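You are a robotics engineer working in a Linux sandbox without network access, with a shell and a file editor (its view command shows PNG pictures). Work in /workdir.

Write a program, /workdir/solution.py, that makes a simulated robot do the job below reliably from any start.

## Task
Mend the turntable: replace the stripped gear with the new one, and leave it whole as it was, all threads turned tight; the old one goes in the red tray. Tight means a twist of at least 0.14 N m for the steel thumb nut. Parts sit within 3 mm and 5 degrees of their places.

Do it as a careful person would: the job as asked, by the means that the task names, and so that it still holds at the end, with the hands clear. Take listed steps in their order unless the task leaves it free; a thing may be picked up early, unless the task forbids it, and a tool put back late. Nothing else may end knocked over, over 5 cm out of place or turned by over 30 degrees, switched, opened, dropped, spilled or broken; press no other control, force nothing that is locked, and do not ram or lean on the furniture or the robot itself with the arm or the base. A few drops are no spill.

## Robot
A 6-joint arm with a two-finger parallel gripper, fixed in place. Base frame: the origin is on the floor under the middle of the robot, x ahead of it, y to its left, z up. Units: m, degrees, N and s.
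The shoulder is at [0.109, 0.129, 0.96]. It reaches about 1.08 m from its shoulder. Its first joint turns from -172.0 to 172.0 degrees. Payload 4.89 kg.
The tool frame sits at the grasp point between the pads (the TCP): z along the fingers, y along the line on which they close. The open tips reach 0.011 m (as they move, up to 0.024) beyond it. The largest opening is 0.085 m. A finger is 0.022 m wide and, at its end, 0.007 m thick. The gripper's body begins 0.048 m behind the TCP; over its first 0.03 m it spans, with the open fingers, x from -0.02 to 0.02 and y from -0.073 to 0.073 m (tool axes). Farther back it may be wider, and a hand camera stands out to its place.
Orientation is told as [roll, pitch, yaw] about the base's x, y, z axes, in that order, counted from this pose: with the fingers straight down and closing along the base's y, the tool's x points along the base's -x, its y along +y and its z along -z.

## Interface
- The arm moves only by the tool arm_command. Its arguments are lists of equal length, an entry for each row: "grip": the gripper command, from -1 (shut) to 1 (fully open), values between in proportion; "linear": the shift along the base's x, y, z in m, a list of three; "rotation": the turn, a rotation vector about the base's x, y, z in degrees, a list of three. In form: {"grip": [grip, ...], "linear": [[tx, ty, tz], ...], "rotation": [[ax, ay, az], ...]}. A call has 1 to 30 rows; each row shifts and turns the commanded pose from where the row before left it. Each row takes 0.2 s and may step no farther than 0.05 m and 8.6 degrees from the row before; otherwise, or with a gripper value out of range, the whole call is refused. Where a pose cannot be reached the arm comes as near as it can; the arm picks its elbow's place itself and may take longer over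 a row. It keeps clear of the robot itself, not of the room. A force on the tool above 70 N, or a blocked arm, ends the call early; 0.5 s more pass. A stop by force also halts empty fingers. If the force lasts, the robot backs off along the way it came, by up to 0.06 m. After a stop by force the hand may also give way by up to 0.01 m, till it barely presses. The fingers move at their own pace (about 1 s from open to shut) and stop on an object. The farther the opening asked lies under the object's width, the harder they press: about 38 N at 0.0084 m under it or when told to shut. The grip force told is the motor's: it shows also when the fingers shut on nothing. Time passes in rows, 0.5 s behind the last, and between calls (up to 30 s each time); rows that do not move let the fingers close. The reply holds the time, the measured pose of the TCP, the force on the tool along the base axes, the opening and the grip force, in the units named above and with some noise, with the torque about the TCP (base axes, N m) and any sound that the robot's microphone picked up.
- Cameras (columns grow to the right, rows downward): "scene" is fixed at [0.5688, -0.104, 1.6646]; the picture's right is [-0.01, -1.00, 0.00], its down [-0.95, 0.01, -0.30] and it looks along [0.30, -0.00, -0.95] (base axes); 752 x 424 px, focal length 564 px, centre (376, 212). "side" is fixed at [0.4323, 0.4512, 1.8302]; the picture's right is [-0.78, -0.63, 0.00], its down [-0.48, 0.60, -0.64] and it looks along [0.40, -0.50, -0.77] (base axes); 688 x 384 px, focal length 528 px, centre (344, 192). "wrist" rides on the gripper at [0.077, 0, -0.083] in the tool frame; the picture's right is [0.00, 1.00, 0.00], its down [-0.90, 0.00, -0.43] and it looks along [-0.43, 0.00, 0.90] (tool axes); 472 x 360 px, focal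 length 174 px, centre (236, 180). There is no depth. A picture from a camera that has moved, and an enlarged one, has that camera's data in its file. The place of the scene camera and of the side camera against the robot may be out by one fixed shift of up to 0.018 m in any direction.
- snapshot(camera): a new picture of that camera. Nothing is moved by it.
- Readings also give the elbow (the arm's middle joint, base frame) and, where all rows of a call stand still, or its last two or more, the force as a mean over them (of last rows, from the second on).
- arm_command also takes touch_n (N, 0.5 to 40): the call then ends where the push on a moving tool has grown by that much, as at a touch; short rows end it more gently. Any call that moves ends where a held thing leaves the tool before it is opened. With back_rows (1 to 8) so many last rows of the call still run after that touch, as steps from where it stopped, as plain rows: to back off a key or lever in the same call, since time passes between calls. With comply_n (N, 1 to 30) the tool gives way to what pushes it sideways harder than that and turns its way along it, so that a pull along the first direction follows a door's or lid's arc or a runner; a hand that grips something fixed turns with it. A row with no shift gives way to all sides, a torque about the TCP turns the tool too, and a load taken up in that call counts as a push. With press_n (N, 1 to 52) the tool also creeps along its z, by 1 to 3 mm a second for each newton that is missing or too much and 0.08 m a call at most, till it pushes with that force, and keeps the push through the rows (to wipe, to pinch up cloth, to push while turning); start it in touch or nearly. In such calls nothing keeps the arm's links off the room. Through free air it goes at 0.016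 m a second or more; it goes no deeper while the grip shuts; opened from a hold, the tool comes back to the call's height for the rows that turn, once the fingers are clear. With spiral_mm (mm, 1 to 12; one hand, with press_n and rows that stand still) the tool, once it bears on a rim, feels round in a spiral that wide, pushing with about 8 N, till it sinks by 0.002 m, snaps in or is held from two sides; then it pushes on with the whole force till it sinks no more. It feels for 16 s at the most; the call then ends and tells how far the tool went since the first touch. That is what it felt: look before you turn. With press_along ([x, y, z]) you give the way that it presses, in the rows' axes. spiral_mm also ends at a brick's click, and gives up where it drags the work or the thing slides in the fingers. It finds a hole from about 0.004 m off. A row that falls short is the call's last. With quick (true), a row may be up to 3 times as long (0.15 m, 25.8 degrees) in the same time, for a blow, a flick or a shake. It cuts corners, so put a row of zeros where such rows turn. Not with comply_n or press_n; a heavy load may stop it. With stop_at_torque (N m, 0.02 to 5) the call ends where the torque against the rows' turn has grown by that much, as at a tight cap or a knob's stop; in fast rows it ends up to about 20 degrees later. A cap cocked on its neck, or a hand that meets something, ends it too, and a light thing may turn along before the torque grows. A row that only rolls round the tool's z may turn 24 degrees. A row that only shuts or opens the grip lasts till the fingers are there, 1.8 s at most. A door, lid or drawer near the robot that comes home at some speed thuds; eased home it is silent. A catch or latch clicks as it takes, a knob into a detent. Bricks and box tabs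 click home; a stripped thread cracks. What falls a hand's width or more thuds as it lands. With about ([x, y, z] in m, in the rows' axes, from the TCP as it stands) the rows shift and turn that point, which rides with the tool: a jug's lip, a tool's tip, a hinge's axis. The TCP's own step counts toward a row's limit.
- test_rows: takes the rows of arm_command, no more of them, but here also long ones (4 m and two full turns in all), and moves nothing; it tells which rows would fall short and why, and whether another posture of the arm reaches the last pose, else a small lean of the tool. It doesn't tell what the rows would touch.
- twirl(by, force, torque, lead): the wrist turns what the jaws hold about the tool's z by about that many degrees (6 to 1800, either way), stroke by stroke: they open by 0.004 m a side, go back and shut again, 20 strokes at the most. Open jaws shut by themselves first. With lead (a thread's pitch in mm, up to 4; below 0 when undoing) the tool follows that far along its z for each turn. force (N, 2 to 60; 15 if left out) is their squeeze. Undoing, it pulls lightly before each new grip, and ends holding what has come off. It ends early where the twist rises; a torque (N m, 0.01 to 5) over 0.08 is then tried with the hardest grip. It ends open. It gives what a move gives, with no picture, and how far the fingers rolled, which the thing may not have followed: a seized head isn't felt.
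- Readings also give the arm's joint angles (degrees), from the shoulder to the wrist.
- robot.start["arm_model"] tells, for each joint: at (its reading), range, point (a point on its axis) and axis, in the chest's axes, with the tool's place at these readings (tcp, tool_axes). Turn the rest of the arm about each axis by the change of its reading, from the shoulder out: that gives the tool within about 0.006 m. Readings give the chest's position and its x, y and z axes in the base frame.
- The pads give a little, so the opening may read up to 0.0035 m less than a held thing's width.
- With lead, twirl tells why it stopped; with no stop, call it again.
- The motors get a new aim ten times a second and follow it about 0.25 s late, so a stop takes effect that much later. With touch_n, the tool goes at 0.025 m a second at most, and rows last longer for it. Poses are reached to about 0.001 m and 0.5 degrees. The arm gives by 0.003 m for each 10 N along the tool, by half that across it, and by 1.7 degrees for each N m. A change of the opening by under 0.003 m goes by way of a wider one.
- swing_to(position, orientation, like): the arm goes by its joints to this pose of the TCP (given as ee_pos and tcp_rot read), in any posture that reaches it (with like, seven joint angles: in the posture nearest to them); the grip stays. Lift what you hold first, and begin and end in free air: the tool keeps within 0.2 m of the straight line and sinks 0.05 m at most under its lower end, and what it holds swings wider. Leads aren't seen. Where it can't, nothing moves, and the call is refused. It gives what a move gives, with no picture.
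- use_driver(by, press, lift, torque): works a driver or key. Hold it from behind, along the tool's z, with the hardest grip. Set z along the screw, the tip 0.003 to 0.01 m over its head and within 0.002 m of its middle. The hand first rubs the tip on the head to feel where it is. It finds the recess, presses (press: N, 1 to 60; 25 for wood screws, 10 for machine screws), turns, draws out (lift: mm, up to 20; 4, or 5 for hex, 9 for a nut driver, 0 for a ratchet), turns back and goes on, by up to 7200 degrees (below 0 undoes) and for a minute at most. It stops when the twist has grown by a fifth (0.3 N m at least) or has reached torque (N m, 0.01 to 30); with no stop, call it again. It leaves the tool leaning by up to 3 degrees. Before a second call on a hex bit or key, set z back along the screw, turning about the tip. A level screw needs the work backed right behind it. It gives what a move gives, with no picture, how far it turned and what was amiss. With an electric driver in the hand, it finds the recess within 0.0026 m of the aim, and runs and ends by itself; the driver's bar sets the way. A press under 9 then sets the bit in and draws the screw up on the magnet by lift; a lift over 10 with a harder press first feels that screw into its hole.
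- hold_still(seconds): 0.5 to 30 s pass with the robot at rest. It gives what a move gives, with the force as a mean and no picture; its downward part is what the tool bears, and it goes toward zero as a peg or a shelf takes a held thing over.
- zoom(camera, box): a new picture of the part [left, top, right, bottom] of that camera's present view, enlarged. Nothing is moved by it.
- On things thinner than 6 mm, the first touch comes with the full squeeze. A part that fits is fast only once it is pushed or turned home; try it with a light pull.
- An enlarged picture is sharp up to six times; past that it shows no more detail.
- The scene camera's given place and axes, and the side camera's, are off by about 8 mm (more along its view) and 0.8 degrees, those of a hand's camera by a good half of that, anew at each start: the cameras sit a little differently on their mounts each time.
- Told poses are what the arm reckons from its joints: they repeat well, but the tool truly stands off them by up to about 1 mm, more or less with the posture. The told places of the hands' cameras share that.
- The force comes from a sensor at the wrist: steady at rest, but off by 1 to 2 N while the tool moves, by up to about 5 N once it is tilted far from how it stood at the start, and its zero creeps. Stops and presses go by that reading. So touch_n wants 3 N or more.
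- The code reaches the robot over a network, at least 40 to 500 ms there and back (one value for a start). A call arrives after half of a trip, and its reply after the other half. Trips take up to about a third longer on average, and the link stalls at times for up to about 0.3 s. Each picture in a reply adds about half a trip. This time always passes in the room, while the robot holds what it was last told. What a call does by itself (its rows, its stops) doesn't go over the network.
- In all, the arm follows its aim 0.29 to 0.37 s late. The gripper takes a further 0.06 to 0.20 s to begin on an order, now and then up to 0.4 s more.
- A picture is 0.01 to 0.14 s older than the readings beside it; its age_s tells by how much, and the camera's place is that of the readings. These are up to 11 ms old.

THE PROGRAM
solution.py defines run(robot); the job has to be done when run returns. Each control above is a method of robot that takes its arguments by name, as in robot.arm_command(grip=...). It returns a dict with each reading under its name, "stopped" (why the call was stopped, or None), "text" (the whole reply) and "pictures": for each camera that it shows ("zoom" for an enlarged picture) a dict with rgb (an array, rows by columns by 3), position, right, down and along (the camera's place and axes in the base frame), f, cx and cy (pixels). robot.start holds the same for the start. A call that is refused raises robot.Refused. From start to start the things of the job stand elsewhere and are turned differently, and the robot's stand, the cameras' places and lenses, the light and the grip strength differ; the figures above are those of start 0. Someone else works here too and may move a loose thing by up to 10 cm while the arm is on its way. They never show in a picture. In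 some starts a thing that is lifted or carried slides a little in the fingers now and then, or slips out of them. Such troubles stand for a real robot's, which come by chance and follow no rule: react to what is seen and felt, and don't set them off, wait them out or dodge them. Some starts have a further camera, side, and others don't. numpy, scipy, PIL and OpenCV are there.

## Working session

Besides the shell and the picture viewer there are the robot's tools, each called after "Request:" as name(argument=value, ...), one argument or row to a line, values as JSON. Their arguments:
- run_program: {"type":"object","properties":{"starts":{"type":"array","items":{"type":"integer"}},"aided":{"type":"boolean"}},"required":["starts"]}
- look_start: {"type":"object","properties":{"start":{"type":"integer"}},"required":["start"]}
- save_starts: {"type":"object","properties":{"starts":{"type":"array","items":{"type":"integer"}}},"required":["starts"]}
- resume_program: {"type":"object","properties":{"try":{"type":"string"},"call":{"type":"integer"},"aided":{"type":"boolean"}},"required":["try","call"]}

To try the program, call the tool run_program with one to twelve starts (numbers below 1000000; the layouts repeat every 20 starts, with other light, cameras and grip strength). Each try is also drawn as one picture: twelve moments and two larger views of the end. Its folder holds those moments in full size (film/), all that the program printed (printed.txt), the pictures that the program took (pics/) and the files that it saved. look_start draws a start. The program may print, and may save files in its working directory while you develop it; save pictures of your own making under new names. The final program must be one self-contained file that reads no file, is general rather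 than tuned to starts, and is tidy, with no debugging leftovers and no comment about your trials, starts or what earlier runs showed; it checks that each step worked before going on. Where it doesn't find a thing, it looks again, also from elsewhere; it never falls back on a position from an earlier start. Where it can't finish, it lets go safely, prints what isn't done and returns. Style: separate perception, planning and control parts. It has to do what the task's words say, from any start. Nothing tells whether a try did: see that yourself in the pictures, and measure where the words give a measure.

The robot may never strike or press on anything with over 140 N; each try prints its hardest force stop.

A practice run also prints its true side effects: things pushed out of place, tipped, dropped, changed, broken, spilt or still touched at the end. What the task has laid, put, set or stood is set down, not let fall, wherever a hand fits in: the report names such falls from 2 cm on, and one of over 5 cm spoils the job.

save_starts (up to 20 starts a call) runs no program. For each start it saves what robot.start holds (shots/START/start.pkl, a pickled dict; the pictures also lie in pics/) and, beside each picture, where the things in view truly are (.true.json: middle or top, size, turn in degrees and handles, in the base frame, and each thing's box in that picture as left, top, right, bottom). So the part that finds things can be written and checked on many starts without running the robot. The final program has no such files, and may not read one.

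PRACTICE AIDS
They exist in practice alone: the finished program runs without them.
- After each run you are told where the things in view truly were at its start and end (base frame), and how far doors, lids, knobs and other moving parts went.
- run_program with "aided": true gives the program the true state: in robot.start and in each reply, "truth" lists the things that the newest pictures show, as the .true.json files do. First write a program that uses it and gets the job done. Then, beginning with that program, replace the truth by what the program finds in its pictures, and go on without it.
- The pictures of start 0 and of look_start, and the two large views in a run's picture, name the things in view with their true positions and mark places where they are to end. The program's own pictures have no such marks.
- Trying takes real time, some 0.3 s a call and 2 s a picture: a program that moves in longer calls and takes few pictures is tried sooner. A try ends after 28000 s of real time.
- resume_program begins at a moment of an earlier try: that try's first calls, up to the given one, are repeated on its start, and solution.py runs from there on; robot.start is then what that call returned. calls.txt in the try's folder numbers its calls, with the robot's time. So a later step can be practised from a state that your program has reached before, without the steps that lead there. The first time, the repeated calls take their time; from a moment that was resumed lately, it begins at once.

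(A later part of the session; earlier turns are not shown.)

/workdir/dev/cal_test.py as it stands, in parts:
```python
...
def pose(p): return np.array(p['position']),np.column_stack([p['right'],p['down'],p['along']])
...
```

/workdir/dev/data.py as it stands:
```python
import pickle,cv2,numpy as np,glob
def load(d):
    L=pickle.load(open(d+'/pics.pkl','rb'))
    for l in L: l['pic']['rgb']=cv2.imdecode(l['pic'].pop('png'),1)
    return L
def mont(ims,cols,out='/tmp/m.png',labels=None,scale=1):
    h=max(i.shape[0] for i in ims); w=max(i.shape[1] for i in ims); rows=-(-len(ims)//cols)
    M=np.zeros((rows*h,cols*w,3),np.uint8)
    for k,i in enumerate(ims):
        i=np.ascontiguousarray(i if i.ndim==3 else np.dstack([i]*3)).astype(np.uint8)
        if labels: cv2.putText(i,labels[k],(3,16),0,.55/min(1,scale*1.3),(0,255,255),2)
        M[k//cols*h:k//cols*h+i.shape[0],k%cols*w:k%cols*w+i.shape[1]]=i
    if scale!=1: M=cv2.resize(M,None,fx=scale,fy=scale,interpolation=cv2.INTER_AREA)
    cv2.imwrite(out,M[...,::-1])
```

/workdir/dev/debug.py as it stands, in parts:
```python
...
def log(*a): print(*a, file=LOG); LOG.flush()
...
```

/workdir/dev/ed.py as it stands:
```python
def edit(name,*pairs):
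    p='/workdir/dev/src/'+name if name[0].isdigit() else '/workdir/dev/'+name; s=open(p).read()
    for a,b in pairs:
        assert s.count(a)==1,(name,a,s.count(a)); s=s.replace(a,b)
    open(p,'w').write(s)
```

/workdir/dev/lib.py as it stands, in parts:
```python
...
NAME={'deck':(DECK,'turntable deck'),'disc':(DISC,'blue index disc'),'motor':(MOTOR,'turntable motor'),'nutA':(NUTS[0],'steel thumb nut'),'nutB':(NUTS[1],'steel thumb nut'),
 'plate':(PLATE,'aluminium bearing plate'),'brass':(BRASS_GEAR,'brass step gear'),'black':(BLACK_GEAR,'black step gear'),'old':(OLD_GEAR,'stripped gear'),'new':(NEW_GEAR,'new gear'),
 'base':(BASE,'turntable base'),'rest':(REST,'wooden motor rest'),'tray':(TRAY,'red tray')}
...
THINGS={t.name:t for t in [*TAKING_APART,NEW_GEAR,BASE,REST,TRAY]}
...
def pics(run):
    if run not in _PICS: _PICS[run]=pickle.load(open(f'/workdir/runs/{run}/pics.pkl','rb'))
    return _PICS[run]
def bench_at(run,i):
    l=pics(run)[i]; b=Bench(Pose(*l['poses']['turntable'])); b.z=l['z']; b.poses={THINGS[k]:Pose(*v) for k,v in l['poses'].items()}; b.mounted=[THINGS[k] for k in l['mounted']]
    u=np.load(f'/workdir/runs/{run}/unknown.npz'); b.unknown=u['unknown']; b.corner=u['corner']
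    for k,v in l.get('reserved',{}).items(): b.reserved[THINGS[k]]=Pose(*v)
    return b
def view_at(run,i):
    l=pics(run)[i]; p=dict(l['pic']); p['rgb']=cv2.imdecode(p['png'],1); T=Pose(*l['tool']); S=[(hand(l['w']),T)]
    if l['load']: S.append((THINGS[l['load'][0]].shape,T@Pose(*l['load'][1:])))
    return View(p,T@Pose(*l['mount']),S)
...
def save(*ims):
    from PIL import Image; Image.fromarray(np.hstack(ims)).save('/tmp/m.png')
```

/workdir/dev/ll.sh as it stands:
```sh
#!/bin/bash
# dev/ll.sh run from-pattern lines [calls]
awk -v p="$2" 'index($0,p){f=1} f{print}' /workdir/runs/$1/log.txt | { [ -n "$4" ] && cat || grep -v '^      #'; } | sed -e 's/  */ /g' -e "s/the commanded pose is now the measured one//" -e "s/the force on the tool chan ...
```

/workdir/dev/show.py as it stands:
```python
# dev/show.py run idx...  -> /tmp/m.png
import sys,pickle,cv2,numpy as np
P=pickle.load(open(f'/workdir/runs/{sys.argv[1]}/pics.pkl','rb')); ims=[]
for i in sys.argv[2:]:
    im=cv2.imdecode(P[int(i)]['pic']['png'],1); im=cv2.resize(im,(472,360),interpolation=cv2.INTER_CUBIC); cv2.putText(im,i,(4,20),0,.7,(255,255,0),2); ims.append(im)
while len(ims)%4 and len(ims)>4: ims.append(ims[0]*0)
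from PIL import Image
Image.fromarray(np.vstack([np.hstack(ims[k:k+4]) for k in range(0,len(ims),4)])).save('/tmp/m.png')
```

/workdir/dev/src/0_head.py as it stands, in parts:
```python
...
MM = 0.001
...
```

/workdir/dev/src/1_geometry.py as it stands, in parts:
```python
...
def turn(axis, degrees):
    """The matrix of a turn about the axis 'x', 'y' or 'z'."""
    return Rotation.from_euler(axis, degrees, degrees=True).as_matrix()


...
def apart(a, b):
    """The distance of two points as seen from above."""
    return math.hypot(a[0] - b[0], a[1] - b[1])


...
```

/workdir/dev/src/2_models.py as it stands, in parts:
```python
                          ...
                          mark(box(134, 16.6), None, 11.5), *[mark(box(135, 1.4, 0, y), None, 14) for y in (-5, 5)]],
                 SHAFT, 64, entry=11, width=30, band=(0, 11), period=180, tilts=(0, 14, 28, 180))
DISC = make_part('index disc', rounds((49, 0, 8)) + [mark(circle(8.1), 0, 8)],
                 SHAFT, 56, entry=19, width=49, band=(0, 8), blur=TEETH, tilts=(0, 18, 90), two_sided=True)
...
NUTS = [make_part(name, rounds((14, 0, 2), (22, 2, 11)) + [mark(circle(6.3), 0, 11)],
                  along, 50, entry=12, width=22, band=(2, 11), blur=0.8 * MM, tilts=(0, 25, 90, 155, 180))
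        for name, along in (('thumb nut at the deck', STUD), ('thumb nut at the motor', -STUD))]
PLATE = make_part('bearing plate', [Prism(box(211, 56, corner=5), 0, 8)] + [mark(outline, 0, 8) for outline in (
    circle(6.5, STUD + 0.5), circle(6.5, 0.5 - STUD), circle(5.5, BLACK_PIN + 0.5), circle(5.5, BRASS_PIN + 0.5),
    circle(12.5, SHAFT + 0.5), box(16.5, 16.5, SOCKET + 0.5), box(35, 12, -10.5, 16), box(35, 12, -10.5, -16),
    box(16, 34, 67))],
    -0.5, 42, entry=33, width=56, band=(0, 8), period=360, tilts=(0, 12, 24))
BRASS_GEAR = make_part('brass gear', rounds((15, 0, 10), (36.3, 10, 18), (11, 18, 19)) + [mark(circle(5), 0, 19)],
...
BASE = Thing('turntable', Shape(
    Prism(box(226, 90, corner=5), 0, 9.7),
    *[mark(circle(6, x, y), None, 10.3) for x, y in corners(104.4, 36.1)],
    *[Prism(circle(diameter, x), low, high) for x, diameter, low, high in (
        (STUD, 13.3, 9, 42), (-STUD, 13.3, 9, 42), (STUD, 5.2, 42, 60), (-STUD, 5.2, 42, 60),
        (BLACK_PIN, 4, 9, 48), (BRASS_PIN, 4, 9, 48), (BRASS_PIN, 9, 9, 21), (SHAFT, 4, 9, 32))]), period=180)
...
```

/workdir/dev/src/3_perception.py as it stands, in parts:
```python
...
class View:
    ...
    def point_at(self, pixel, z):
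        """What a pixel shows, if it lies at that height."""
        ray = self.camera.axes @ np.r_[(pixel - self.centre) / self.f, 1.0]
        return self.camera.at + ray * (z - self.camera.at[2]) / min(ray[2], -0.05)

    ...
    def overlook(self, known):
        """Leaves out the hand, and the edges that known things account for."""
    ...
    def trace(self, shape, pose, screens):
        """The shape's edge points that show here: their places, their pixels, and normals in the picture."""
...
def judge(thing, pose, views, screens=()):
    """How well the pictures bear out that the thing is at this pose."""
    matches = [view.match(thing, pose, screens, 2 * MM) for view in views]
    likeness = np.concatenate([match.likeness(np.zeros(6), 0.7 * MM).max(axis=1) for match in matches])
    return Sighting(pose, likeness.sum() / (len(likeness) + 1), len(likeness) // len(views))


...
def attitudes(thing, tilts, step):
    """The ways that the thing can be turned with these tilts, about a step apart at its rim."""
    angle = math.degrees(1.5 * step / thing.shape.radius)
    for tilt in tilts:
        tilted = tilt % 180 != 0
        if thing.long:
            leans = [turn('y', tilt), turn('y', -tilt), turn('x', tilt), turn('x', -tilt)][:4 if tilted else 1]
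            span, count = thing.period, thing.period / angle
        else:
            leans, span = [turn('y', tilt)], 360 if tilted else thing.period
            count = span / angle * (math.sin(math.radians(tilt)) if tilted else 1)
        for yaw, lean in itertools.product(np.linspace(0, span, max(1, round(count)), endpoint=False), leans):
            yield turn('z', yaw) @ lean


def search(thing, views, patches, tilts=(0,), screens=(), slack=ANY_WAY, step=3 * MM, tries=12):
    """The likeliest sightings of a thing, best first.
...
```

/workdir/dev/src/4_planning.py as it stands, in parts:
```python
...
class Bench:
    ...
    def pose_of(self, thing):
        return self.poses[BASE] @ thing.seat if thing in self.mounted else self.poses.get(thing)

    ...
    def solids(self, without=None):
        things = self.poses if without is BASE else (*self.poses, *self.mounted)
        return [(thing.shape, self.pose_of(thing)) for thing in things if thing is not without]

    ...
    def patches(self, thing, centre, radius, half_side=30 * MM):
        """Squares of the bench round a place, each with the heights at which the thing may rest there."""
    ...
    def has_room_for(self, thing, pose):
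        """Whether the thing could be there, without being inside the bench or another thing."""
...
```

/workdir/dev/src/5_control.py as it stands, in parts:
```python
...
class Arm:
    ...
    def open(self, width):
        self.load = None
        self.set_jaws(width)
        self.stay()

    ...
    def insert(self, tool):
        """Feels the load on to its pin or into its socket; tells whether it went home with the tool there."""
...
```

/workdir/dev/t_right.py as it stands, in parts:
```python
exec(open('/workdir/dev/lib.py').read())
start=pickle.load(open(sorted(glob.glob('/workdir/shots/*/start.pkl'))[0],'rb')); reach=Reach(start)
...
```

View /tmp/m.png

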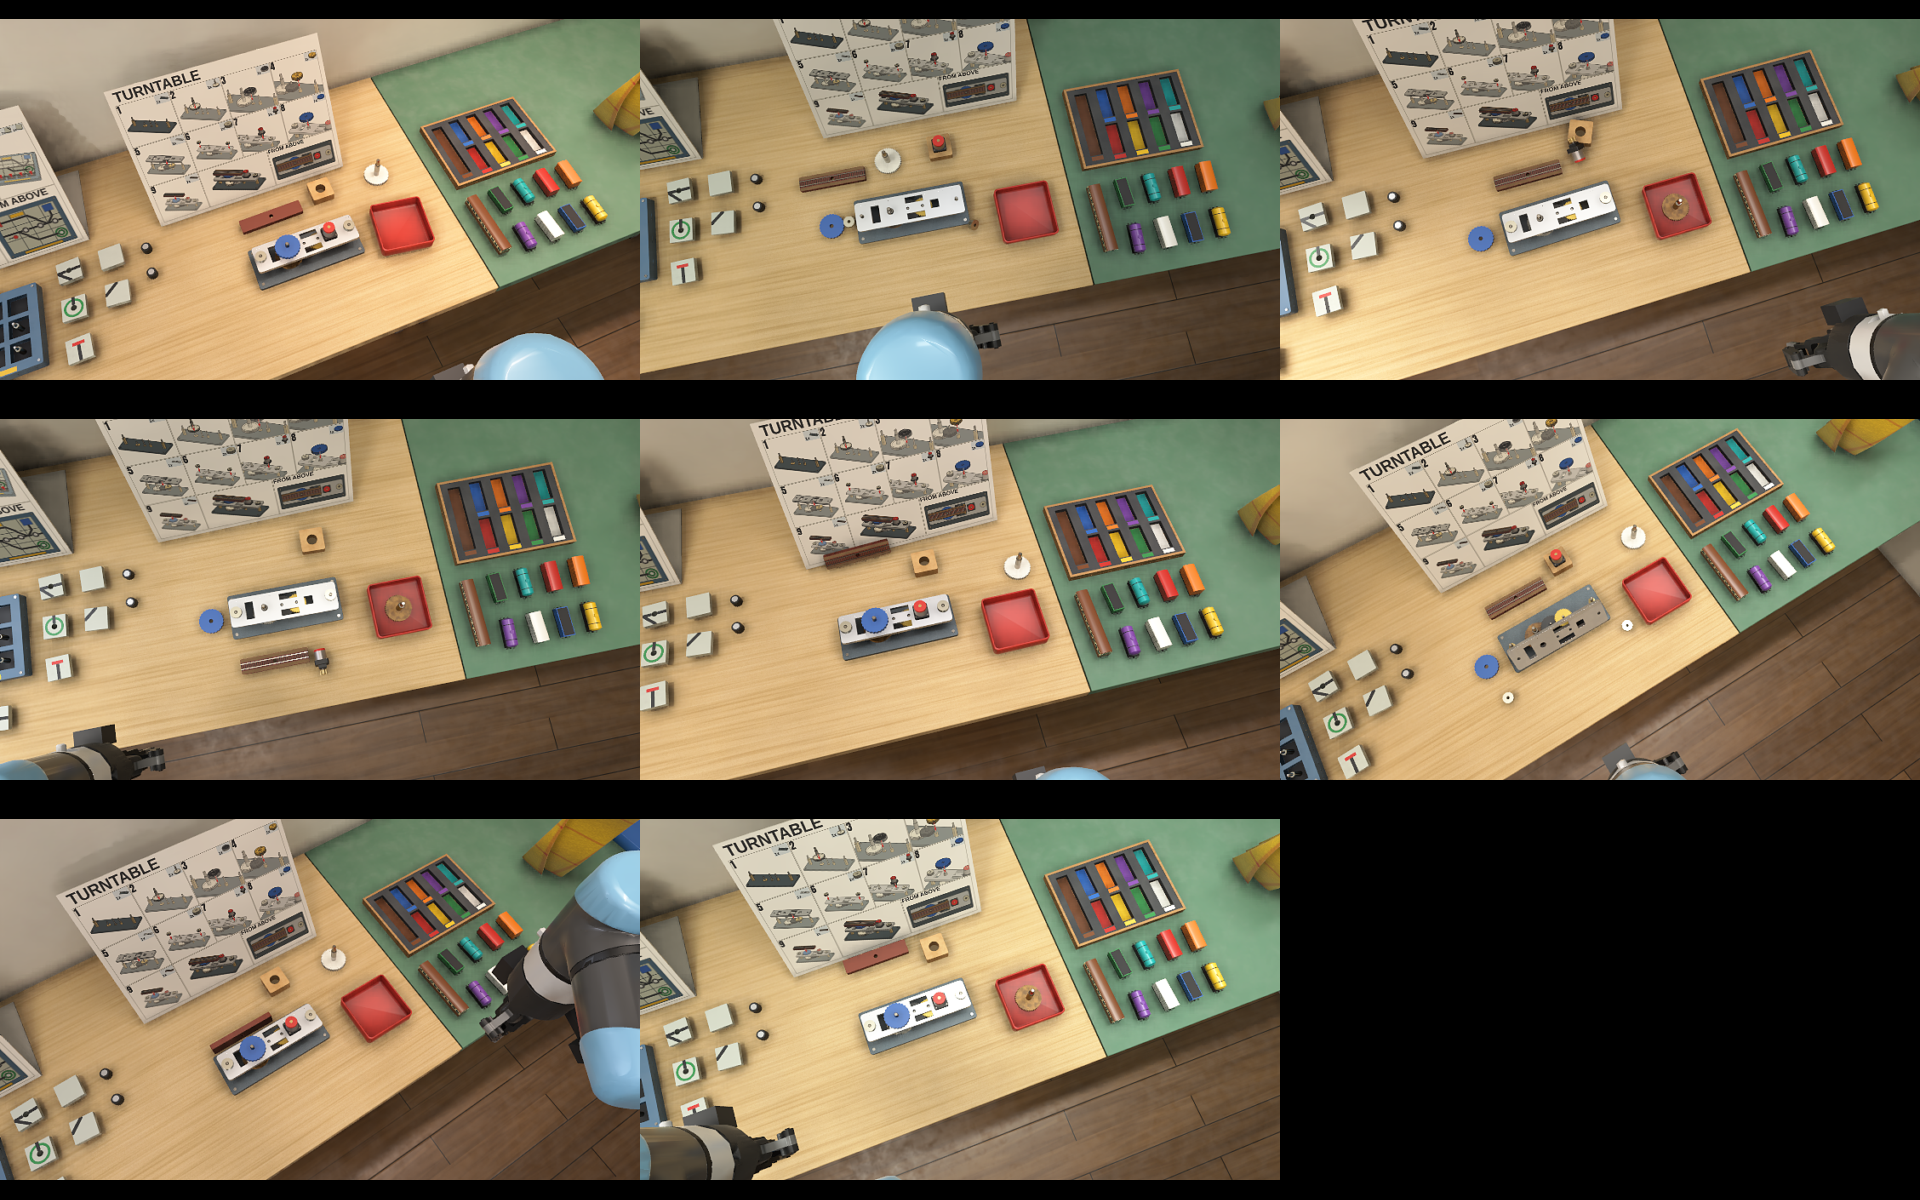

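```bash
cd /workdir && for f in runs/01[5-9]_*/log.txt runs/020_*/log.txt; do awk -v f=$f '/^==/{t=$0} /DROP/{d=1} /SETBACK it slipped/{ if(!d){print f, t; print "   ", p3; print "   ", p2; print "   ", p1}; d=0} /^      #/{p3=p2;p2=p1;p1=substr($0,7,230)}' $f; done | sed 's/  */ /g' | cut -c1-230 | head -70
```

```text
runs/016_start64/log.txt == taking off the bearing plate 423.7 # 186
 # 192 437.6 1 d[0. 0. 0.] r[0. 0. 0.] [0.7402, -0.0804, 0.8031] [-0.2, 0.1, -90.1] F [0.1, 0.4, 0.0] w 0.0561 ['mean force: [0.18, 0.2, 0.1]']
 # 193 440.5 9 d[ 0. 0. 43.8] r[0. 0. 0.] [0.7399, -0.0801, 0.847] [-0.1, 0.1, -90.1] F [0.3, 0.1, -2.4] w 0.0561 {'touch_n': 7} 
 # 194 443.3 13 d[-39.7 239.9 -52. ] r[-0.1 0. 0. ] [0.7153, 0.0669, 0.8471] [-0.1, -0.2, -90.1] F [0.0, 0.8, 0.2] w 0.0 ['stopped in row 9: the held thing left the tool; the commanded pose is now the measured one']
runs/016_start64/log.txt == fitting the deck 1380.1 # 559
 # 566 1395.9 1 d[0. 0. 0.] r[0. 0. 0.] [0.841, -0.0376, 0.7652] [-0.1, 0.0, -90.2] F [0.7, 0.3, -0.6] w 0.03 ['mean force: [0.51, 0.24, -0.55]']
 # 567 1398.8 8 d[ 0. 0. 38.7] r[0. 0. 0.] [0.8409, -0.0378, 0.8033] [-0.1, -0.1, -90.2] F [0.9, 0.4, -1.4] w 0.03 {'touch_n': 7} 
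 # 568 1401.2 6 d[-101.3 -4.5 56.7] r[0. 0. 0.4] [0.7428, -0.0422, 0.8604] [0.5, -0.1, -89.7] F [0.4, 0.3, -0.6] w 0.0 ['stopped in row 6: the held thing left the tool; the commanded pose is now the measured one']
runs/016_start72/log.txt == fitting the bearing plate 693.0 # 315
 # 323 713.0 7 d[ 0. 0. 34.5] r[0. 0. 0.] [0.62, -0.1303, 0.7957] [-0.1, 0.0, -90.0] F [0.1, 0.1, -2.2] w 0.056 {'touch_n': 7} 
 # 324 714.7 3 d[44.4 0.3 8.1] r[ 0. -0.1 0. ] [0.6649, -0.1301, 0.8048] [0.1, 0.0, -90.0] F [0.2, -0.1, 0.0] w 0.0488 
 # 326 717.2 3 d[ 0. 0. 10.7] r[0. 0. 0.] [0.6642, -0.13, 0.8037] [0.1, 0.0, -90.0] F [0.1, -0.3, -0.2] w 0.0 {'touch_n': 7} ['stopped in row 1: the held thing left the tool; the commanded pose is now the measured one']
runs/019_start97/log.txt == fitting the thumb nut at the deck 802.0 # 444
 # 469 854.3 1 d[ 0.1 -0.1 0. ] r[-0.1 0. 0. ] [0.7157, 0.1229, 0.8043] [-0.3, -29.9, -154.0] F [-1.2, 0.5, 0.3] w 0.0204 
 # 470 856.0 5 d[ 0. 0. -24.7] r[0. 0. 0.] [0.716, 0.1229, 0.7798] [-0.3, -29.9, -154.0] F [-1.5, 0.2, 0.3] w 0.0204 {'touch_n': 5} 
 # 471 858.2 15 d[ 0. -0.1 -21.9] r[0. 0. 0.] [0.7167, 0.1232, 0.7721] [-0.2, -29.9, -154.0] F [-0.2, 3.0, 15.2] w 0.0 {'touch_n': 4} ["stopped in row 8: the force on the tool changed by as much as was asked; the commanded pose 
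runs/020_start102/log.txt == taking off the deck 81.4 # 33
 # 39 92.4 9 d[ 0. 0. -45.] r[0. 0. 0.] [0.8403, 0.007, 0.829] [0.1, -0.2, -90.1] F [0.0, -0.4, 0.2] w 0.0435 {'touch_n': 6} 
 # 40 93.9 1 d[0. 0. 0.] r[0. 0. 0.] [0.8403, 0.007, 0.8291] [0.1, -0.2, -90.1] F [0.0, -0.5, 0.2] w 0.03 ['mean force: [0.09, -0.51, 0.02]']
 # 41 96.4 7 d[ 0. 0. 31.] r[0. 0. 0.] [0.8406, 0.0069, 0.8597] [0.1, -0.2, -90.1] F [-0.2, -0.5, -0.8] w 0.0 {'touch_n': 7} ['stopped in row 7: the held thing left the tool; the commanded pose is now the measured one']
runs/020_start103/log.txt == fitting the new gear 1040.6 # 491
 # 561 1179.0 7 d[ 0. 0. 34.] r[0. 0. 0.] [0.8507, 0.0087, 0.815] [-0.1, -0.2, -90.4] F [0.5, -0.2, -0.6] w 0.012 {'touch_n': 7} 
 # 562 1181.0 6 d[-111.4 -1.2 28.1] r[0.1 0. 0. ] [0.7394, 0.0076, 0.8431] [0.1, -0.3, -90.4] F [2.0, -0.4, -0.2] w 0.008 
 # 563 1183.6 11 d[ 0. 0. 52.1] r[0. 0. 0.] [0.7389, 0.0078, 0.8737] [-0.1, -0.2, -90.4] F [0.0, 0.1, 0.7] w 0.0 {'touch_n': 7} ['stopped in row 9: the held thing left the tool; the commanded pose is now the measured one']
runs/020_start103/log.txt == fitting the bearing plate 1490.5 # 715
 # 787 1658.8 1 d[0. 0. 0.] r[0. 0. 0.] [0.6514, 0.2624, 0.7619] [0.3, -0.1, -90.4] F [0.7, -0.2, 0.0] w 0.056 ['mean force: [0.12, -0.31, 0.6]']
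 # 788 1661.1 7 d[ 0. 0. 34.3] r[0. 0. 0.] [0.6508, 0.2621, 0.7958] [0.2, -0.1, -90.5] F [0.2, -0.3, -1.8] w 0.056 {'touch_n': 7} 
 # 789 1663.4 14 d[ 13.2 -291.2 12.4] r[0. 0.1 0.2] [0.6573, 0.1304, 0.7957] [-0.1, 0.0, -90.5] F [0.9, -1.6, 0.4] w 0.0 ['stopped in row 8: the held thing left the tool; the commanded pose is now the measured one']
runs/020_start106/log.txt == taking off the thumb nut at the motor 403.4 # 209
 # 250 489.9 3 d[0. 0. 0.] r[0. 0. 0.] [0.7902, -0.1729, 0.8259] [0.1, 0.0, 144.3] F [-0.2, 0.6, -0.1] w 0.0221 ['mean force: [-0.03, 0.47, -0.27]']
 # 251 491.5 4 d[ 0. 0. 15.5] r[0. 0. 0.] [0.79, -0.1728, 0.8418] [0.1, 0.0, 144.3] F [0.1, 0.3, -1.2] w 0.0221 {'touch_n': 7} 
 # 252 498.5 30 d[-90. -47.7 -40. ] r[ -0.1 0.1 -234.5] [0.7006, -0.2199, 0.8018] [0.1, 0.0, -88.8] F [0.3, 0.2, 0.0] w 0.0 ['stopped in row 30: the held thing left the tool; the commanded pose is now the measured one']
```

```bash
cd /workdir && W=230 dev/ll.sh 020_start102 "look[199]" 8 c; echo; dev/ll.sh 020_start101 "== taking off the thumb nut at the motor" 40; python dev/show.py 020_start102 199 200 201 202
```

```text
 look[199] motor share 0.46 n 135 shift [0. 0.2 0. ] spin 0.4 | true-est [-0.4 0.2 0.5] yaw 36.5 tilt 112/113
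 # 803 1582.1 1 d[0. 0. 0.] r[0. 0. 0.3] [0.9365, -0.101, 0.8646] [0.1, 43.4, -174.4] F [0.3, -0.7, -1.0] w 0.0381 
 # 804 1586.8 19 d[ 0. 0. -94.1] r[0. 0. 0.] [0.9363, -0.101, 0.7766] [0.1, 43.2, -174.4] F [0.5, -0.5, -0.8] w 0.0381 {'touch_n': 6} ["stopped in row 19: touch; the commanded pose now lies on the row's line, as far along as the t
 SETBACK the fingers met something on the way to it 1586.8 # 804
 # 805 1588.0 2 d[ 0. 0. 88.1] r[0. 0. 0.] [0.9362, -0.1011, 0.8646] [0.1, 43.3, -174.4] F [0.8, -0.4, -1.0] w 0.0381 
 # 806 1593.0 18 d[-2.5 6.1 20. ] r[-34.9 40.1 77.5] [0.9333, -0.0949, 0.8848] [-0.1, -0.1, -89.0] F [0.1, 0.1, -0.1] w 0.0081 
 # 808 1599.5 28 d[0.1 0. 0. ] r[ 0.1 0. 210. ] [0.9336, -0.095, 0.8839] [0.1, 0.1, 121.1] F [0.0, 0.2, 0.0] w 0.0081 
 # 810 1603.0 13 d[0. 0. 0.] r[ 0. 0. -90.] [0.934, -0.0945, 0.8842] [0.1, 0.1, 31.1] F [0.1, -0.2, 0.0] w 0.0081 

== taking off the thumb nut at the motor 361.5 # 173
 pick thumb nut at the motor [ 689.9 -173.1 817.5] yaw -90 lean 0 -> [ 599.7 -220.4 767.5] yaw -90 lean 0
 look[45] turntable share 0.86 n 427 shift [ 0.3 -0.3 -0. ] spin -0.0 | true-est [-0.5 1. 0.5] yaw 0.2 tilt 0/0
 look[46] thumb nut at the motor share 0.71 n 51 shift [-0.1 -0.3 -0. ] spin -0.0 | true-est [-0.1 0.8 -0. ] yaw 0.0 tilt 0/0
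 DROP thumb nut at the motor [-118.9 50.2 62.1] # 216
 SETBACK it slipped out of the fingers 458.1 # 218
 search[49] thumb nut at the motor 1s 
 [ 639.2 -201.3 753.3] tilt 144 yaw 52 share 0.32 n 77 | true-est [-0.2 0.8 2.1] yaw -0.0 tilt 51/144
 search[52] thumb nut at the motor 6s 
 [ 703.5 -195.3 776. ] tilt 89 yaw 90 share 0.42 n 31 | true-est [-62.5 -8.2 -25.2] yaw 0.0 tilt 51/89 
 [ 703. -273. 756.5] tilt 92 yaw -184 share 0.33 n 43 | true-est [-56.5 74.6 -5.4] yaw -0.0 tilt 51/92 
 [670.9 -85.9 783.2] tilt 92 yaw -1 share 0.39 n 14 | true-est [ -35.4 -112.1 -32. ] yaw -0.0 tilt 51/92
 search[55] thumb nut at the motor 1s 
 [ 724.9 -193.7 739.6] tilt 84 yaw 88 share 0.44 n 12 | true-est [-84.1 -9.8 10.8] yaw -0.0 tilt 51/84 
 [ 699. -175.8 785.1] tilt 155 yaw -206 share 0.00 n 0 | true-est [-55.9 -23.2 -29.1] yaw 0.0 tilt 51/155 
 [ 681.3 -191.8 807.5] tilt 26 yaw -103 share 0.11 n 34 | true-est [-39.7 -3.8 -61.5] yaw 0.0 tilt 51/26
 enter thumb nut at the motor [ 707.8 -195.2 758.4] tilt 91 yaw -87 
 look[56] turntable share 0.81 n 542 shift [-0.2 0.5 0. ] spin 0.0 | true-est [-0.3 0.5 0.5] yaw 0.2 tilt 0/0
== end 526.4 61.822960504
```

View /tmp/m.png

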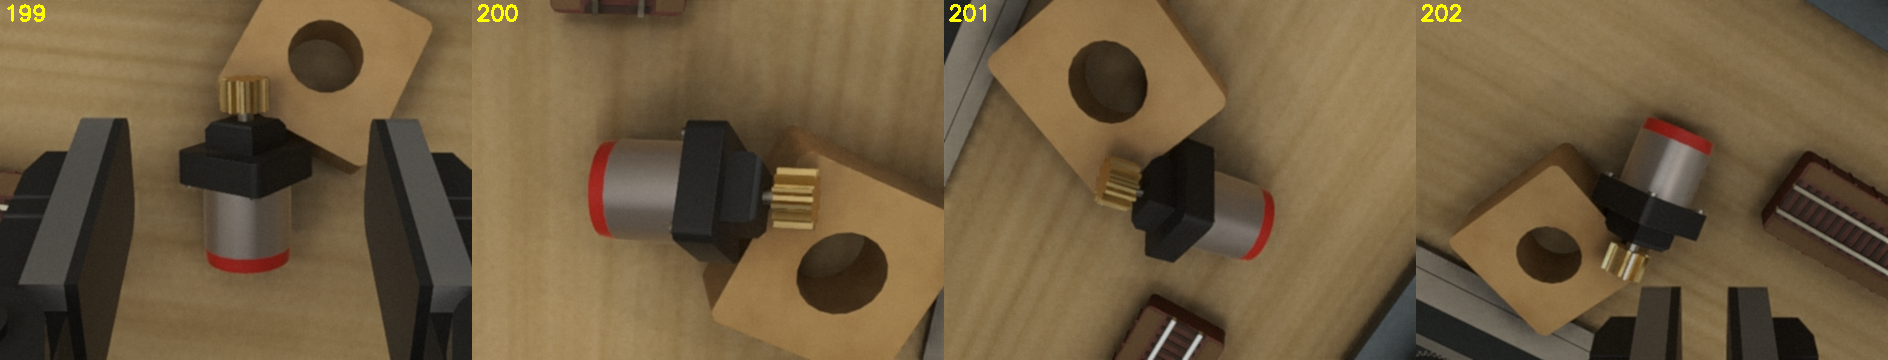

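```bash
cd /workdir && cat > dev/t_study.py <<'E'
# offline: re-runs every recorded close study / scan; prints best sighting vs truth
exec(open('/workdir/dev/lib.py').read())
import re
TRUE={th.name:n for th,n in NAME.values()}
def recorded(runs,kind):
    for run in runs:
        P=pics(run)
        for m in re.finditer(r'search\[(\d+)\] (.*?) \d+s',open(f'/workdir/runs/{run}/log.txt').read()):
            i=int(m[1])
            if kind in P[i]['by'] and kind in P[i-2]['by']: yield run,i,THINGS[m[2]]
def setting(run,i,th):
    P=pics(run); b=bench_at(run,i); views=[view_at(run,k) for k in (i-2,i-1,i)]
    c=[t for k in (i,i-1,i-2) for t in P[k]['truth'] if t['name']==TRUE[th.name] and 'centre' in t]
    if th in NUTS:
        o=b.pose_of(NUTS[1-NUTS.index(th)]); c=[t for t in c if o is None or apart(t['centre'],o.at)>.012]
    def mid(z): return np.array([v.point_at(np.array(v.rgb.shape[1::-1])/2,z) for v in views])
    z=min(np.arange(0,.1,.005)+b.z,key=lambda z:mid(z).std(0).sum()); centre=mid(z).mean(0)
    if th.long or th is BASE: centre=np.mean([P[k]['tool'][0] for k in (i-2,i-1,i)],0)
    return b,views,centre,(c[0] if c else None)
def right(th,s,t):
    if t is None: return False
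    m=s.pose.out(th.shape.middle); d=abs(s.pose.tilt-t['tilt'])
    if th.two_sided or th in NUTS or th is PLATE: d=min(d,abs(180-s.pose.tilt-t['tilt']))
    return np.linalg.norm(m-t['centre'])<.006 and d<12
RUNS=[os.path.basename(d) for d in sorted(glob.glob('/workdir/runs/0*')) if os.path.basename(d)>'019' and os.path.exists(d+'/unknown.npz')]
E
cat > /tmp/a.py <<'E'
exec(open('/workdir/dev/t_study.py').read())
L=list(recorded(RUNS,'_study')); print(len(L), len(list(recorded(RUNS,'_scan'))))
out=[]
for run,i,th in L[int(sys.argv[1])::2]:
    if not isinstance(th,Part): continue
    b,views,centre,t=setting(run,i,th); known=b.solids(th); t0=time.time()
    S=search(th,views,b.patches(th,centre,0.,24*MM),th.tilts,known)
    ov=[view_at(run,k).overlook(known) for k in (i-2,i-1,i)]
    for s in S[:1]:
        free=np.mean([len(v.trace(th.shape,s.pose,())[0]) for v in views]); o=judge(th,s.pose,ov,known)
        print(run,i,th.name[:12].ljust(12),'RIGHT' if right(th,s,t) else 'wrong', 'near' if t and apart(t['centre'],centre)<.03 else 'far ',f"tilt {s.pose.tilt:.0f}/{t and t['tilt']} share {s.share:.2f} own {o.share:.2f} n {s.count} vis {s.count/max(free,1):.2f} ev {s.evidence:.1f} room {b.has_room_for(th,s.pose)}",flush=True)
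E
export OMP_NUM_THREADS=1; (python /tmp/a.py 0 > /tmp/a0.txt & python /tmp/a.py 1 > /tmp/a1.txt; wait); cat /tmp/a0.txt /tmp/a1.txt | grep -c .; cat /tmp/a0.txt /tmp/a1.txt | grep wrong | cut -c5-; cat /tmp/a0.txt /tmp/a1.txt | grep RIGHT | awk '{for(i=1;i<=NF;i++) if($i=="own") print $(i+1), $0}' | sort -n | head -25 | cut -c10-
```

```text
195
start86 27 motor        wrong far  tilt 87/96 share 0.22 own 0.16 n 65 vis 0.58 ev -0.3 room False
start86 55 motor        wrong far  tilt 95/114 share 0.38 own 0.38 n 34 vis 0.98 ev 0.7 room True
start86 64 motor        wrong far  tilt 177/114 share 0.32 own 0.32 n 117 vis 0.97 ev 0.8 room True
start86 73 motor        wrong far  tilt 93/114 share 0.21 own 0.22 n 105 vis 0.83 ev -0.4 room True
start86 85 motor        wrong far  tilt 6/114 share 0.20 own 0.20 n 104 vis 0.96 ev -0.5 room True
start86 91 motor        wrong near tilt 80/114 share 0.32 own 0.28 n 57 vis 0.48 ev 0.5 room True
start86 108 motor        wrong far  tilt 113/96 share 0.25 own 0.24 n 117 vis 0.87 ev -0.0 room True
start86 117 motor        wrong far  tilt 176/96 share 0.33 own 0.33 n 116 vis 1.00 ev 0.9 room True
start86 129 motor        wrong far  tilt 65/96 share 0.27 own 0.17 n 73 vis 0.65 ev 0.1 room False
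start86 135 motor        wrong far  tilt 86/96 share 0.32 own 0.21 n 78 vis 0.67 ev 0.6 room True
start86 144 motor        wrong far  tilt 75/96 share 0.49 own 0.06 n 13 vis 0.11 ev 0.9 room True
start86 156 motor        wrong far  tilt 90/96 share 0.18 own 0.18 n 114 vis 1.00 ev -0.8 room True
start86 162 motor        wrong far  tilt 95/96 share 0.35 own 0.25 n 57 vis 0.44 ev 0.8 room True
start86 174 motor        wrong far  tilt 7/96 share 0.29 own 0.29 n 99 vis 1.00 ev 0.4 room True
start86 183 motor        wrong far  tilt 100/96 share 0.19 own 0.19 n 112 vis 0.99 ev -0.6 room True
start86 192 motor        wrong far  tilt 82/96 share 0.25 own 0.25 n 118 vis 1.00 ev 0.0 room True
start92 30 thumb nut at wrong far  tilt 152/180 share 0.46 own 0.40 n 7 vis 0.12 ev 0.6 room False
start97 84 brass gear   wrong far  tilt 30/180 share 0.38 own 0.31 n 44 vis 0.54 ev 0.9 room False
start99 76 stripped gea wrong near tilt 28/7 share 0.19 own 0.13 n 67 vis 0.63 ev -0.5 room False
start99 85 stripped gea wrong near tilt 24/7 share 0.21 own 0.17 n 126 vis 1.00 ev -0.5 room True
start101 55 thumb nut at wrong far  tilt 85/51 share 0.44 own 0.22 n 12 vis 0.27 ev 0.7 room False
start103 85 black gear   wrong far  tilt 155/180 share 0.33 own 0.28 n 35 vis 0.39 ev 0.5 room False
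start103 210 thumb nut at wrong near tilt 90/5 share 0.81 own 0.02 n 3 vis 0.06 ev 1.0 room False
start103 226 bearing plat wrong far  tilt 10/3 share 0.26 own 0.24 n 372 vis 0.97 ev 0.1 room True
start104 62 stripped gea wrong far  tilt 121/115 share 0.22 own 0.07 n 73 vis 0.79 ev -0.2 room True
start104 183 deck         wrong far  tilt 68/180 share 0.33 own 0.33 n 332 vis 1.00 ev 1.5 room True
start106 70 bearing plat wrong near tilt 39/53 share 0.37 own 0.34 n 396 vis 0.92 ev 2.4 room True
start107 23 deck         wrong far  tilt 28/90 share 0.33 own 0.32 n 176 vis 0.91 ev 1.1 room True
start86 49 motor        wrong far  tilt 103/115 share 0.20 own 0.20 n 108 vis 0.97 ev -0.5 room True
start86 58 motor        wrong far  tilt 74/115 share 0.27 own 0.27 n 118 vis 0.92 ev 0.2 room True
start86 67 motor        wrong far  tilt 32/114 share 0.27 own 0.27 n 66 vis 0.99 ev 0.1 room True
start86 79 motor        wrong near tilt 4/114 share 0.25 own 0.21 n 101 vis 1.00 ev 0.0 room True
start86 88 motor        wrong far  tilt 92/114 share 0.27 own 0.26 n 103 vis 0.89 ev 0.2 room True
start86 102 motor        wrong far  tilt 77/96 share 0.25 own 0.25 n 101 vis 0.86 ev -0.0 room True
start86 111 motor        wrong far  tilt 119/96 share 0.28 own 0.28 n 98 vis 0.86 ev 0.3 room True
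start86 120 motor        wrong far  tilt 71/96 share 0.37 own 0.37 n 102 vis 1.00 ev 1.2 room True
start86 132 motor        wrong far  tilt 80/96 share 0.26 own 0.20 n 100 vis 0.93 ev 0.1 room True
start86 141 motor        wrong far  tilt 99/96 share 0.24 own 0.24 n 121 vis 0.99 ev -0.2 room True
start86 147 motor        wrong far  tilt 79/96 share 0.27 own 0.27 n 111 vis 0.92 ev 0.2 room True
start86 159 motor        wrong far  tilt 92/96 share 0.20 own 0.20 n 112 vis 0.99 ev -0.6 room True
start86 168 motor        wrong far  tilt 65/96 share 0.31 own 0.31 n 116 vis 1.00 ev 0.6 room True
start86 177 motor        wrong far  tilt 36/96 share 0.28 own 0.28 n 112 vis 1.00 ev 0.4 room True
start86 186 motor        wrong far  tilt 77/96 share 0.18 own 0.18 n 95 vis 1.00 ev -0.7 room True
start88 25 motor        wrong far  tilt 87/96 share 0.28 own 0.18 n 72 vis 0.70 ev 0.2 room True
start88 135 thumb nut at wrong near tilt 168/0 share 0.48 own 0.48 n 70 vis 1.00 ev 1.9 room True
start97 31 thumb nut at wrong far  tilt 88/180 share 0.29 own 0.29 n 45 vis 0.90 ev 0.2 room False
start97 90 brass gear   wrong near tilt 6/180 share 0.41 own 0.39 n 87 vis 1.00 ev 1.5 room True
start99 43 bearing plat wrong far  tilt 1/178 share 0.31 own 0.06 n 214 vis 0.56 ev 0.8 room False
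start99 73 stripped gea wrong near tilt 27/7 share 0.21 own 0.17 n 129 vis 0.99 ev -0.5 room True
start99 88 stripped gea wrong near tilt 117/6 share 0.14 own 0.15 n 79 vis 0.92 ev -0.9 room True
start99 98 stripped gea wrong far  tilt 0/121 share 0.57 own 0.23 n 68 vis 0.57 ev 2.6 room False
start100 17 deck         wrong far  tilt 179/180 share 0.78 own 0.43 n 51 vis 0.33 ev 3.8 room False
start101 36 thumb nut at wrong far  tilt 84/0 share 0.34 own 0.11 n 54 vis 0.99 ev 0.7 room True
start101 49 thumb nut at wrong near tilt 79/51 share 0.36 own 0.11 n 13 vis 0.31 ev 0.4 room False
start102 179 motor        wrong far  tilt 32/112 share 0.32 own 0.15 n 65 vis 0.63 ev 0.6 room True
start103 267 motor        wrong far  tilt 78/96 share 0.93 own 0.06 n 7 vis 0.07 ev 1.8 room True
start104 177 deck         wrong far  tilt 33/180 share 0.34 own 0.21 n 256 vis 0.57 ev 1.4 room True
start105 17 deck         wrong far  tilt 176/59 share 0.58 own 0.17 n 68 vis 0.43 ev 2.7 room False
start106 64 bearing plat wrong near tilt 36/53 share 0.37 own 0.29 n 374 vis 0.91 ev 2.3 room True
start107 17 deck         wrong near tilt 2/90 share 0.38 own 0.33 n 430 vis 1.00 ev 2.7 room True
start99 67 stripped gea RIGHT near tilt 10/8 share 0.26 own 0.21 n 107 vis 0.86 ev 0.1 room True
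start99 79 stripped gea RIGHT near tilt 8/7 share 0.34 own 0.30 n 78 vis 0.95 ev 0.8 room True
start102 185 motor        RIGHT near tilt 114/112 share 0.46 own 0.41 n 98 vis 0.84 ev 2.1 room True
start102 230 motor        RIGHT near tilt 114/112 share 0.47 own 0.44 n 114 vis 0.97 ev 2.4 room True
start102 237 motor        RIGHT near tilt 114/112 share 0.48 own 0.45 n 113 vis 0.97 ev 2.4 room True
start102 195 motor        RIGHT near tilt 114/112 share 0.49 own 0.46 n 116 vis 0.97 ev 2.6 room True
start102 202 motor        RIGHT near tilt 114/112 share 0.48 own 0.46 n 117 vis 0.97 ev 2.5 room True
start102 209 motor        RIGHT near tilt 114/112 share 0.49 own 0.46 n 118 vis 0.97 ev 2.6 room True
start102 216 motor        RIGHT near tilt 114/112 share 0.49 own 0.46 n 117 vis 0.97 ev 2.6 room True
start102 223 motor        RIGHT near tilt 114/112 share 0.49 own 0.46 n 116 vis 0.97 ev 2.6 room True
start99 94 stripped gea RIGHT near tilt 3/6 share 0.49 own 0.47 n 61 vis 0.99 ev 1.8 room True
start103 112 stripped gea RIGHT near tilt 1/0 share 0.51 own 0.47 n 110 vis 0.95 ev 2.7 room True
start103 121 stripped gea RIGHT near tilt 1/0 share 0.48 own 0.48 n 112 vis 0.99 ev 2.4 room True
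start104 81 stripped gea RIGHT near tilt 1/0 share 0.48 own 0.48 n 118 vis 1.00 ev 2.5 room True
start99 58 brass gear   RIGHT near tilt 1/0 share 0.49 own 0.49 n 89 vis 1.00 ev 2.3 room True
start103 152 new gear     RIGHT far  tilt 3/3 share 0.51 own 0.49 n 96 vis 0.91 ev 2.5 room True
start103 184 brass gear   RIGHT near tilt 3/0 share 0.53 own 0.49 n 86 vis 0.98 ev 2.6 room True
start102 115 brass gear   RIGHT near tilt 1/0 share 0.55 own 0.50 n 90 vis 1.00 ev 2.9 room True
start104 133 thumb nut at RIGHT near tilt 158/21 share 0.52 own 0.50 n 68 vis 0.99 ev 2.2 room True
start102 31 motor        RIGHT far  tilt 96/96 share 0.55 own 0.51 n 108 vis 0.98 ev 3.1 room True
start103 64 brass gear   RIGHT near tilt 90/90 share 0.51 own 0.51 n 88 vis 1.00 ev 2.4 room True
start103 73 brass gear   RIGHT near tilt 90/90 share 0.51 own 0.51 n 87 vis 1.00 ev 2.4 room True
start103 79 brass gear   RIGHT near tilt 2/0 share 0.52 own 0.52 n 86 vis 1.00 ev 2.5 room True
start104 106 brass gear   RIGHT near tilt 43/43 share 0.57 own 0.52 n 91 vis 0.96 ev 3.1 room True
start92 79 brass gear   RIGHT near tilt 2/0 share 0.54 own 0.53 n 89 vis 0.99 ev 2.7 room True
```

```bash
cd /workdir && cat > /tmp/b.py <<'E'
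exec(open('/workdir/dev/lib.py').read())
rows=[]
for run,idx in (('019_start99',(65,66,67,77)),('019_start97',(88,89,90,90)),('019_start88',(133,134,135,135)),('020_start101',(47,48,49,49))):
    rows.append(np.hstack([cv2.resize(view_at(run,i).rgb,(400,305)) for i in idx]))
from PIL import Image; Image.fromarray(np.vstack(rows)).save('/tmp/m.png')
E
python /tmp/b.py
```

```text
(no output)
```

View /tmp/m.png

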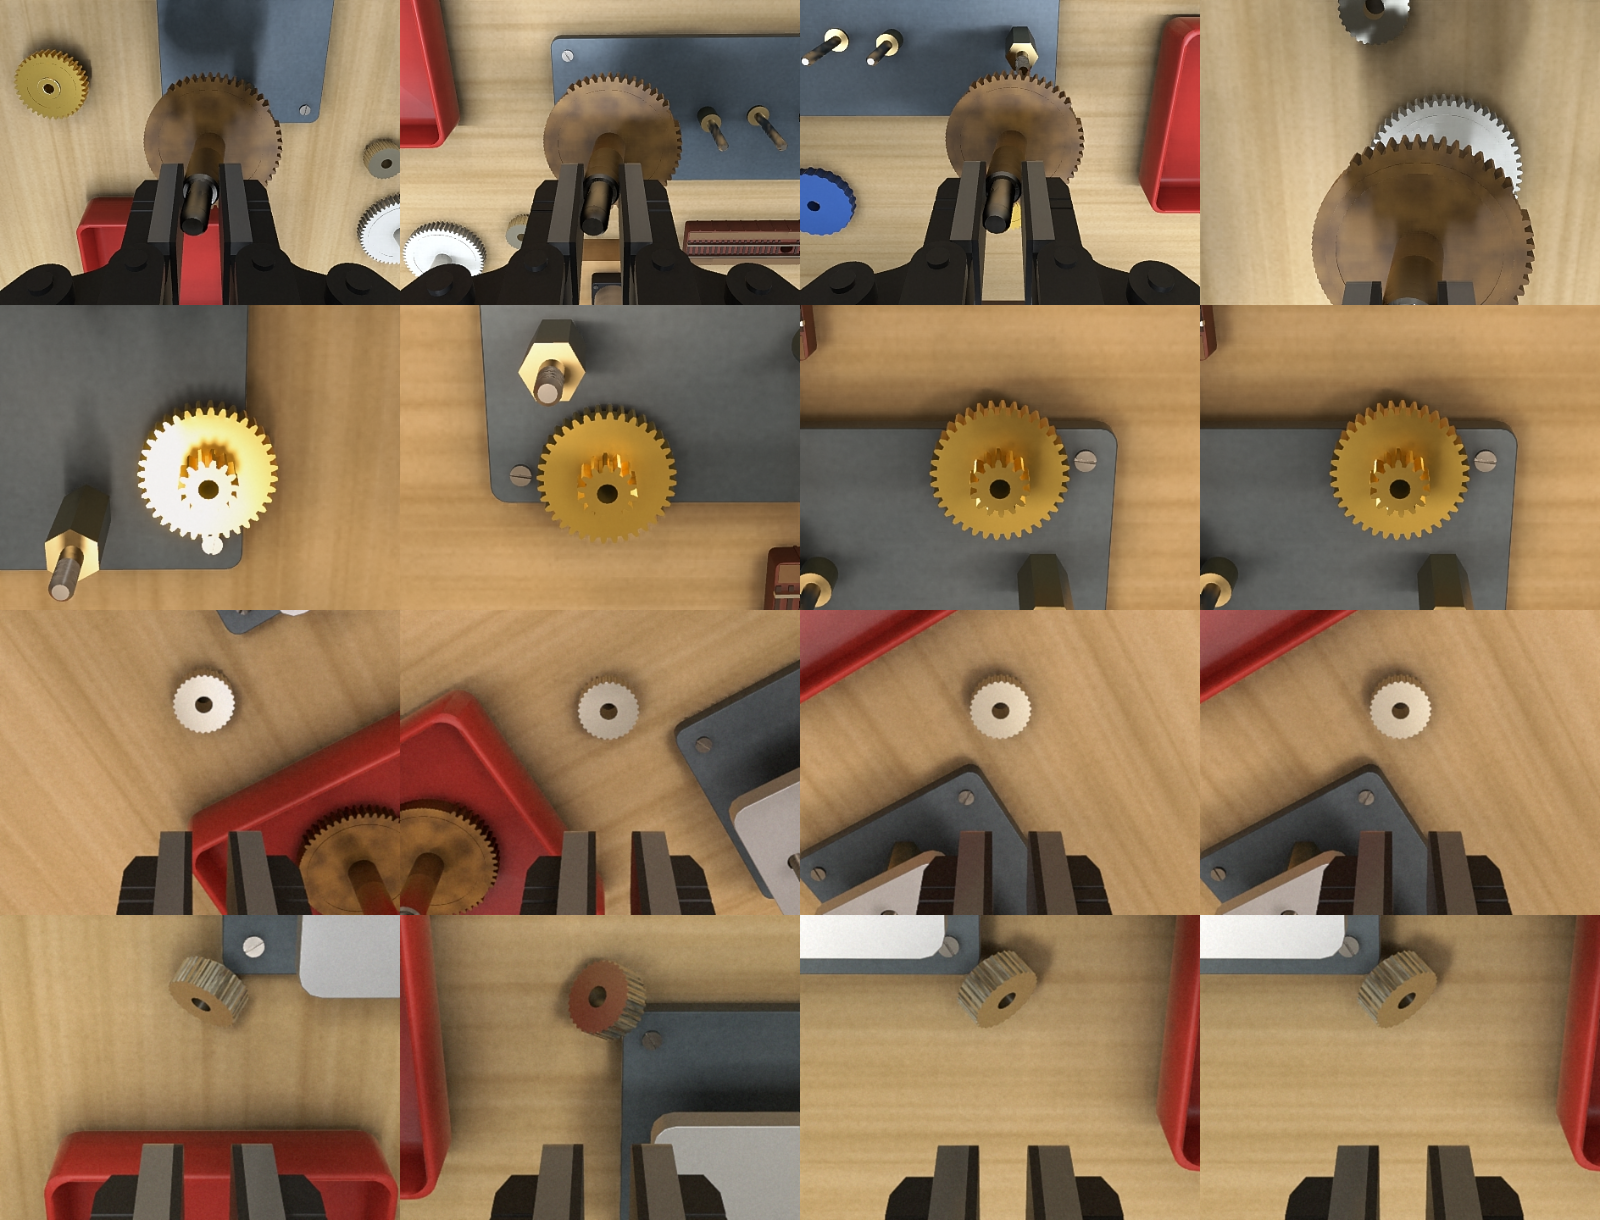

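```bash
cd /workdir && python - <<'E'
import sys; sys.path.insert(0,'/workdir/dev'); from ed import edit
edit('2_models.py',
 ("period=180, tilts=(0, 14, 28, 180))","period=180,\n                 tilts=(0, 14, 28, 60, 90, 120, 160, 180))"),
 ("tilts=(0, 25, 90, 155, 180))","tilts=(0, 25, 55, 90, 125, 155, 180))"),
 ("period=360, tilts=(0, 12, 24))","period=360, tilts=(0, 12, 24, 40, 55, 75))"))
edit('3_perception.py',
("""        tilted = tilt % 180 != 0
        if thing.long:
            leans = [turn('y', tilt), turn('y', -tilt), turn('x', tilt), turn('x', -tilt)][:4 if tilted else 1]
            span, count = thing.period, thing.period / angle
        else:
            leans, span = [turn('y', tilt)], 360 if tilted else thing.period
            count = span / angle * (math.sin(math.radians(tilt)) if tilted else 1)
""","""        slope = math.sin(math.radians(tilt))
        if tilt % 180 == 0:
            leans, span, count = [turn('y', tilt)], thing.period, thing.period / angle
        elif thing.long:
            leans = [turn(axis, way * tilt) for axis in ('xy' if slope < 0.5 else 'x') for way in (1, -1)]
            span, count = thing.period, thing.period / angle
        else:
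            leans = [turn('y', tilt) @ turn('z', spin) for spin in {0, thing.period / 2}]
            span, count = 360, 360 / angle * slope
"""))
E
cat > /tmp/a.py <<'E'
exec(open('/workdir/dev/t_study.py').read())
L=list(recorded(RUNS,'_study')); rng=np.random.default_rng(0); n=ok=0
for run,i,th in L[int(sys.argv[1])::2]:
    if not isinstance(th,Part) or (run=='019_start99' and 60<i<97): continue
    b,views,centre,t=setting(run,i,th); known=b.solids(th); t0=time.time()
    if t is None or apart(t['centre'],centre)>.04: continue
    centre=np.array(t['centre'])+rng.uniform(-.018,.018,3)
    views=[v.overlook(known) for v in views]
    S=search(th,views,b.patches(th,centre,0.,24*MM),th.tilts,known,tries=16)
    S=[s for s in S if b.has_room_for(th,s.pose)]; s=S[0]; n+=1; r=right(th,s,t); ok+=r
    if not r or s.share<th.least_share+.05 or th.long: print(run,i,th.name[:12].ljust(12),'RIGHT' if r else 'wrong',f"tilt {s.pose.tilt:.0f}/{t and t['tilt']} share {s.share:.2f} n {s.count} ev {s.evidence:.1f} rank {[k for k,q in enumerate(S) if right(th,q,t)][:1]} {time.time()-t0:.0f}s",flush=True)
print(ok,n)
E
export OMP_NUM_THREADS=1; (python /tmp/a.py 0 > /tmp/a0.txt & python /tmp/a.py 1 > /tmp/a1.txt; wait); cat /tmp/a0.txt /tmp/a1.txt
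```

```text
019_start86 17 deck         RIGHT tilt 0/0 share 0.68 n 444 ev 9.1 rank [0] 5s
019_start86 91 motor        wrong tilt 3/114 share 0.23 n 58 ev -0.2 rank [] 4s
019_start97 17 deck         RIGHT tilt 0/0 share 0.71 n 434 ev 9.6 rank [0] 5s
019_start99 49 bearing plat RIGHT tilt 2/178 share 0.83 n 389 ev 11.4 rank [0] 18s
020_start101 42 thumb nut at RIGHT tilt 179/0 share 0.45 n 65 ev 1.6 rank [0] 2s
020_start102 185 motor        RIGHT tilt 113/112 share 0.46 n 108 ev 2.2 rank [0] 4s
020_start103 210 thumb nut at wrong tilt 91/5 share 0.35 n 30 ev 0.5 rank [] 1s
020_start103 242 bearing plat RIGHT tilt 0/0 share 0.71 n 364 ev 8.8 rank [0] 10s
020_start106 70 bearing plat RIGHT tilt 53/53 share 0.65 n 376 ev 7.7 rank [0] 30s
67 69
019_start86 79 motor        wrong tilt 94/114 share 0.24 n 115 ev -0.1 rank [] 4s
019_start88 69 bearing plat RIGHT tilt 0/0 share 0.78 n 395 ev 10.5 rank [0] 9s
019_start88 113 bearing plat RIGHT tilt 0/0 share 0.84 n 363 ev 11.2 rank [0] 11s
019_start88 135 thumb nut at wrong tilt 163/0 share 0.49 n 66 ev 1.9 rank [2] 1s
020_start102 17 deck         RIGHT tilt 0/0 share 0.55 n 395 ev 5.9 rank [0] 17s
020_start103 203 bearing plat RIGHT tilt 5/5 share 0.70 n 391 ev 8.9 rank [0] 18s
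020_start103 219 bearing plat RIGHT tilt 0/0 share 0.76 n 364 ev 9.7 rank [0] 10s
020_start103 232 bearing plat RIGHT tilt 3/3 share 0.74 n 393 ev 9.6 rank [0] 10s
020_start106 64 bearing plat RIGHT tilt 53/53 share 0.55 n 339 ev 5.5 rank [0] 24s
020_start107 17 deck         RIGHT tilt 89/90 share 0.62 n 161 ev 4.7 rank [0] 12s
68 70
```

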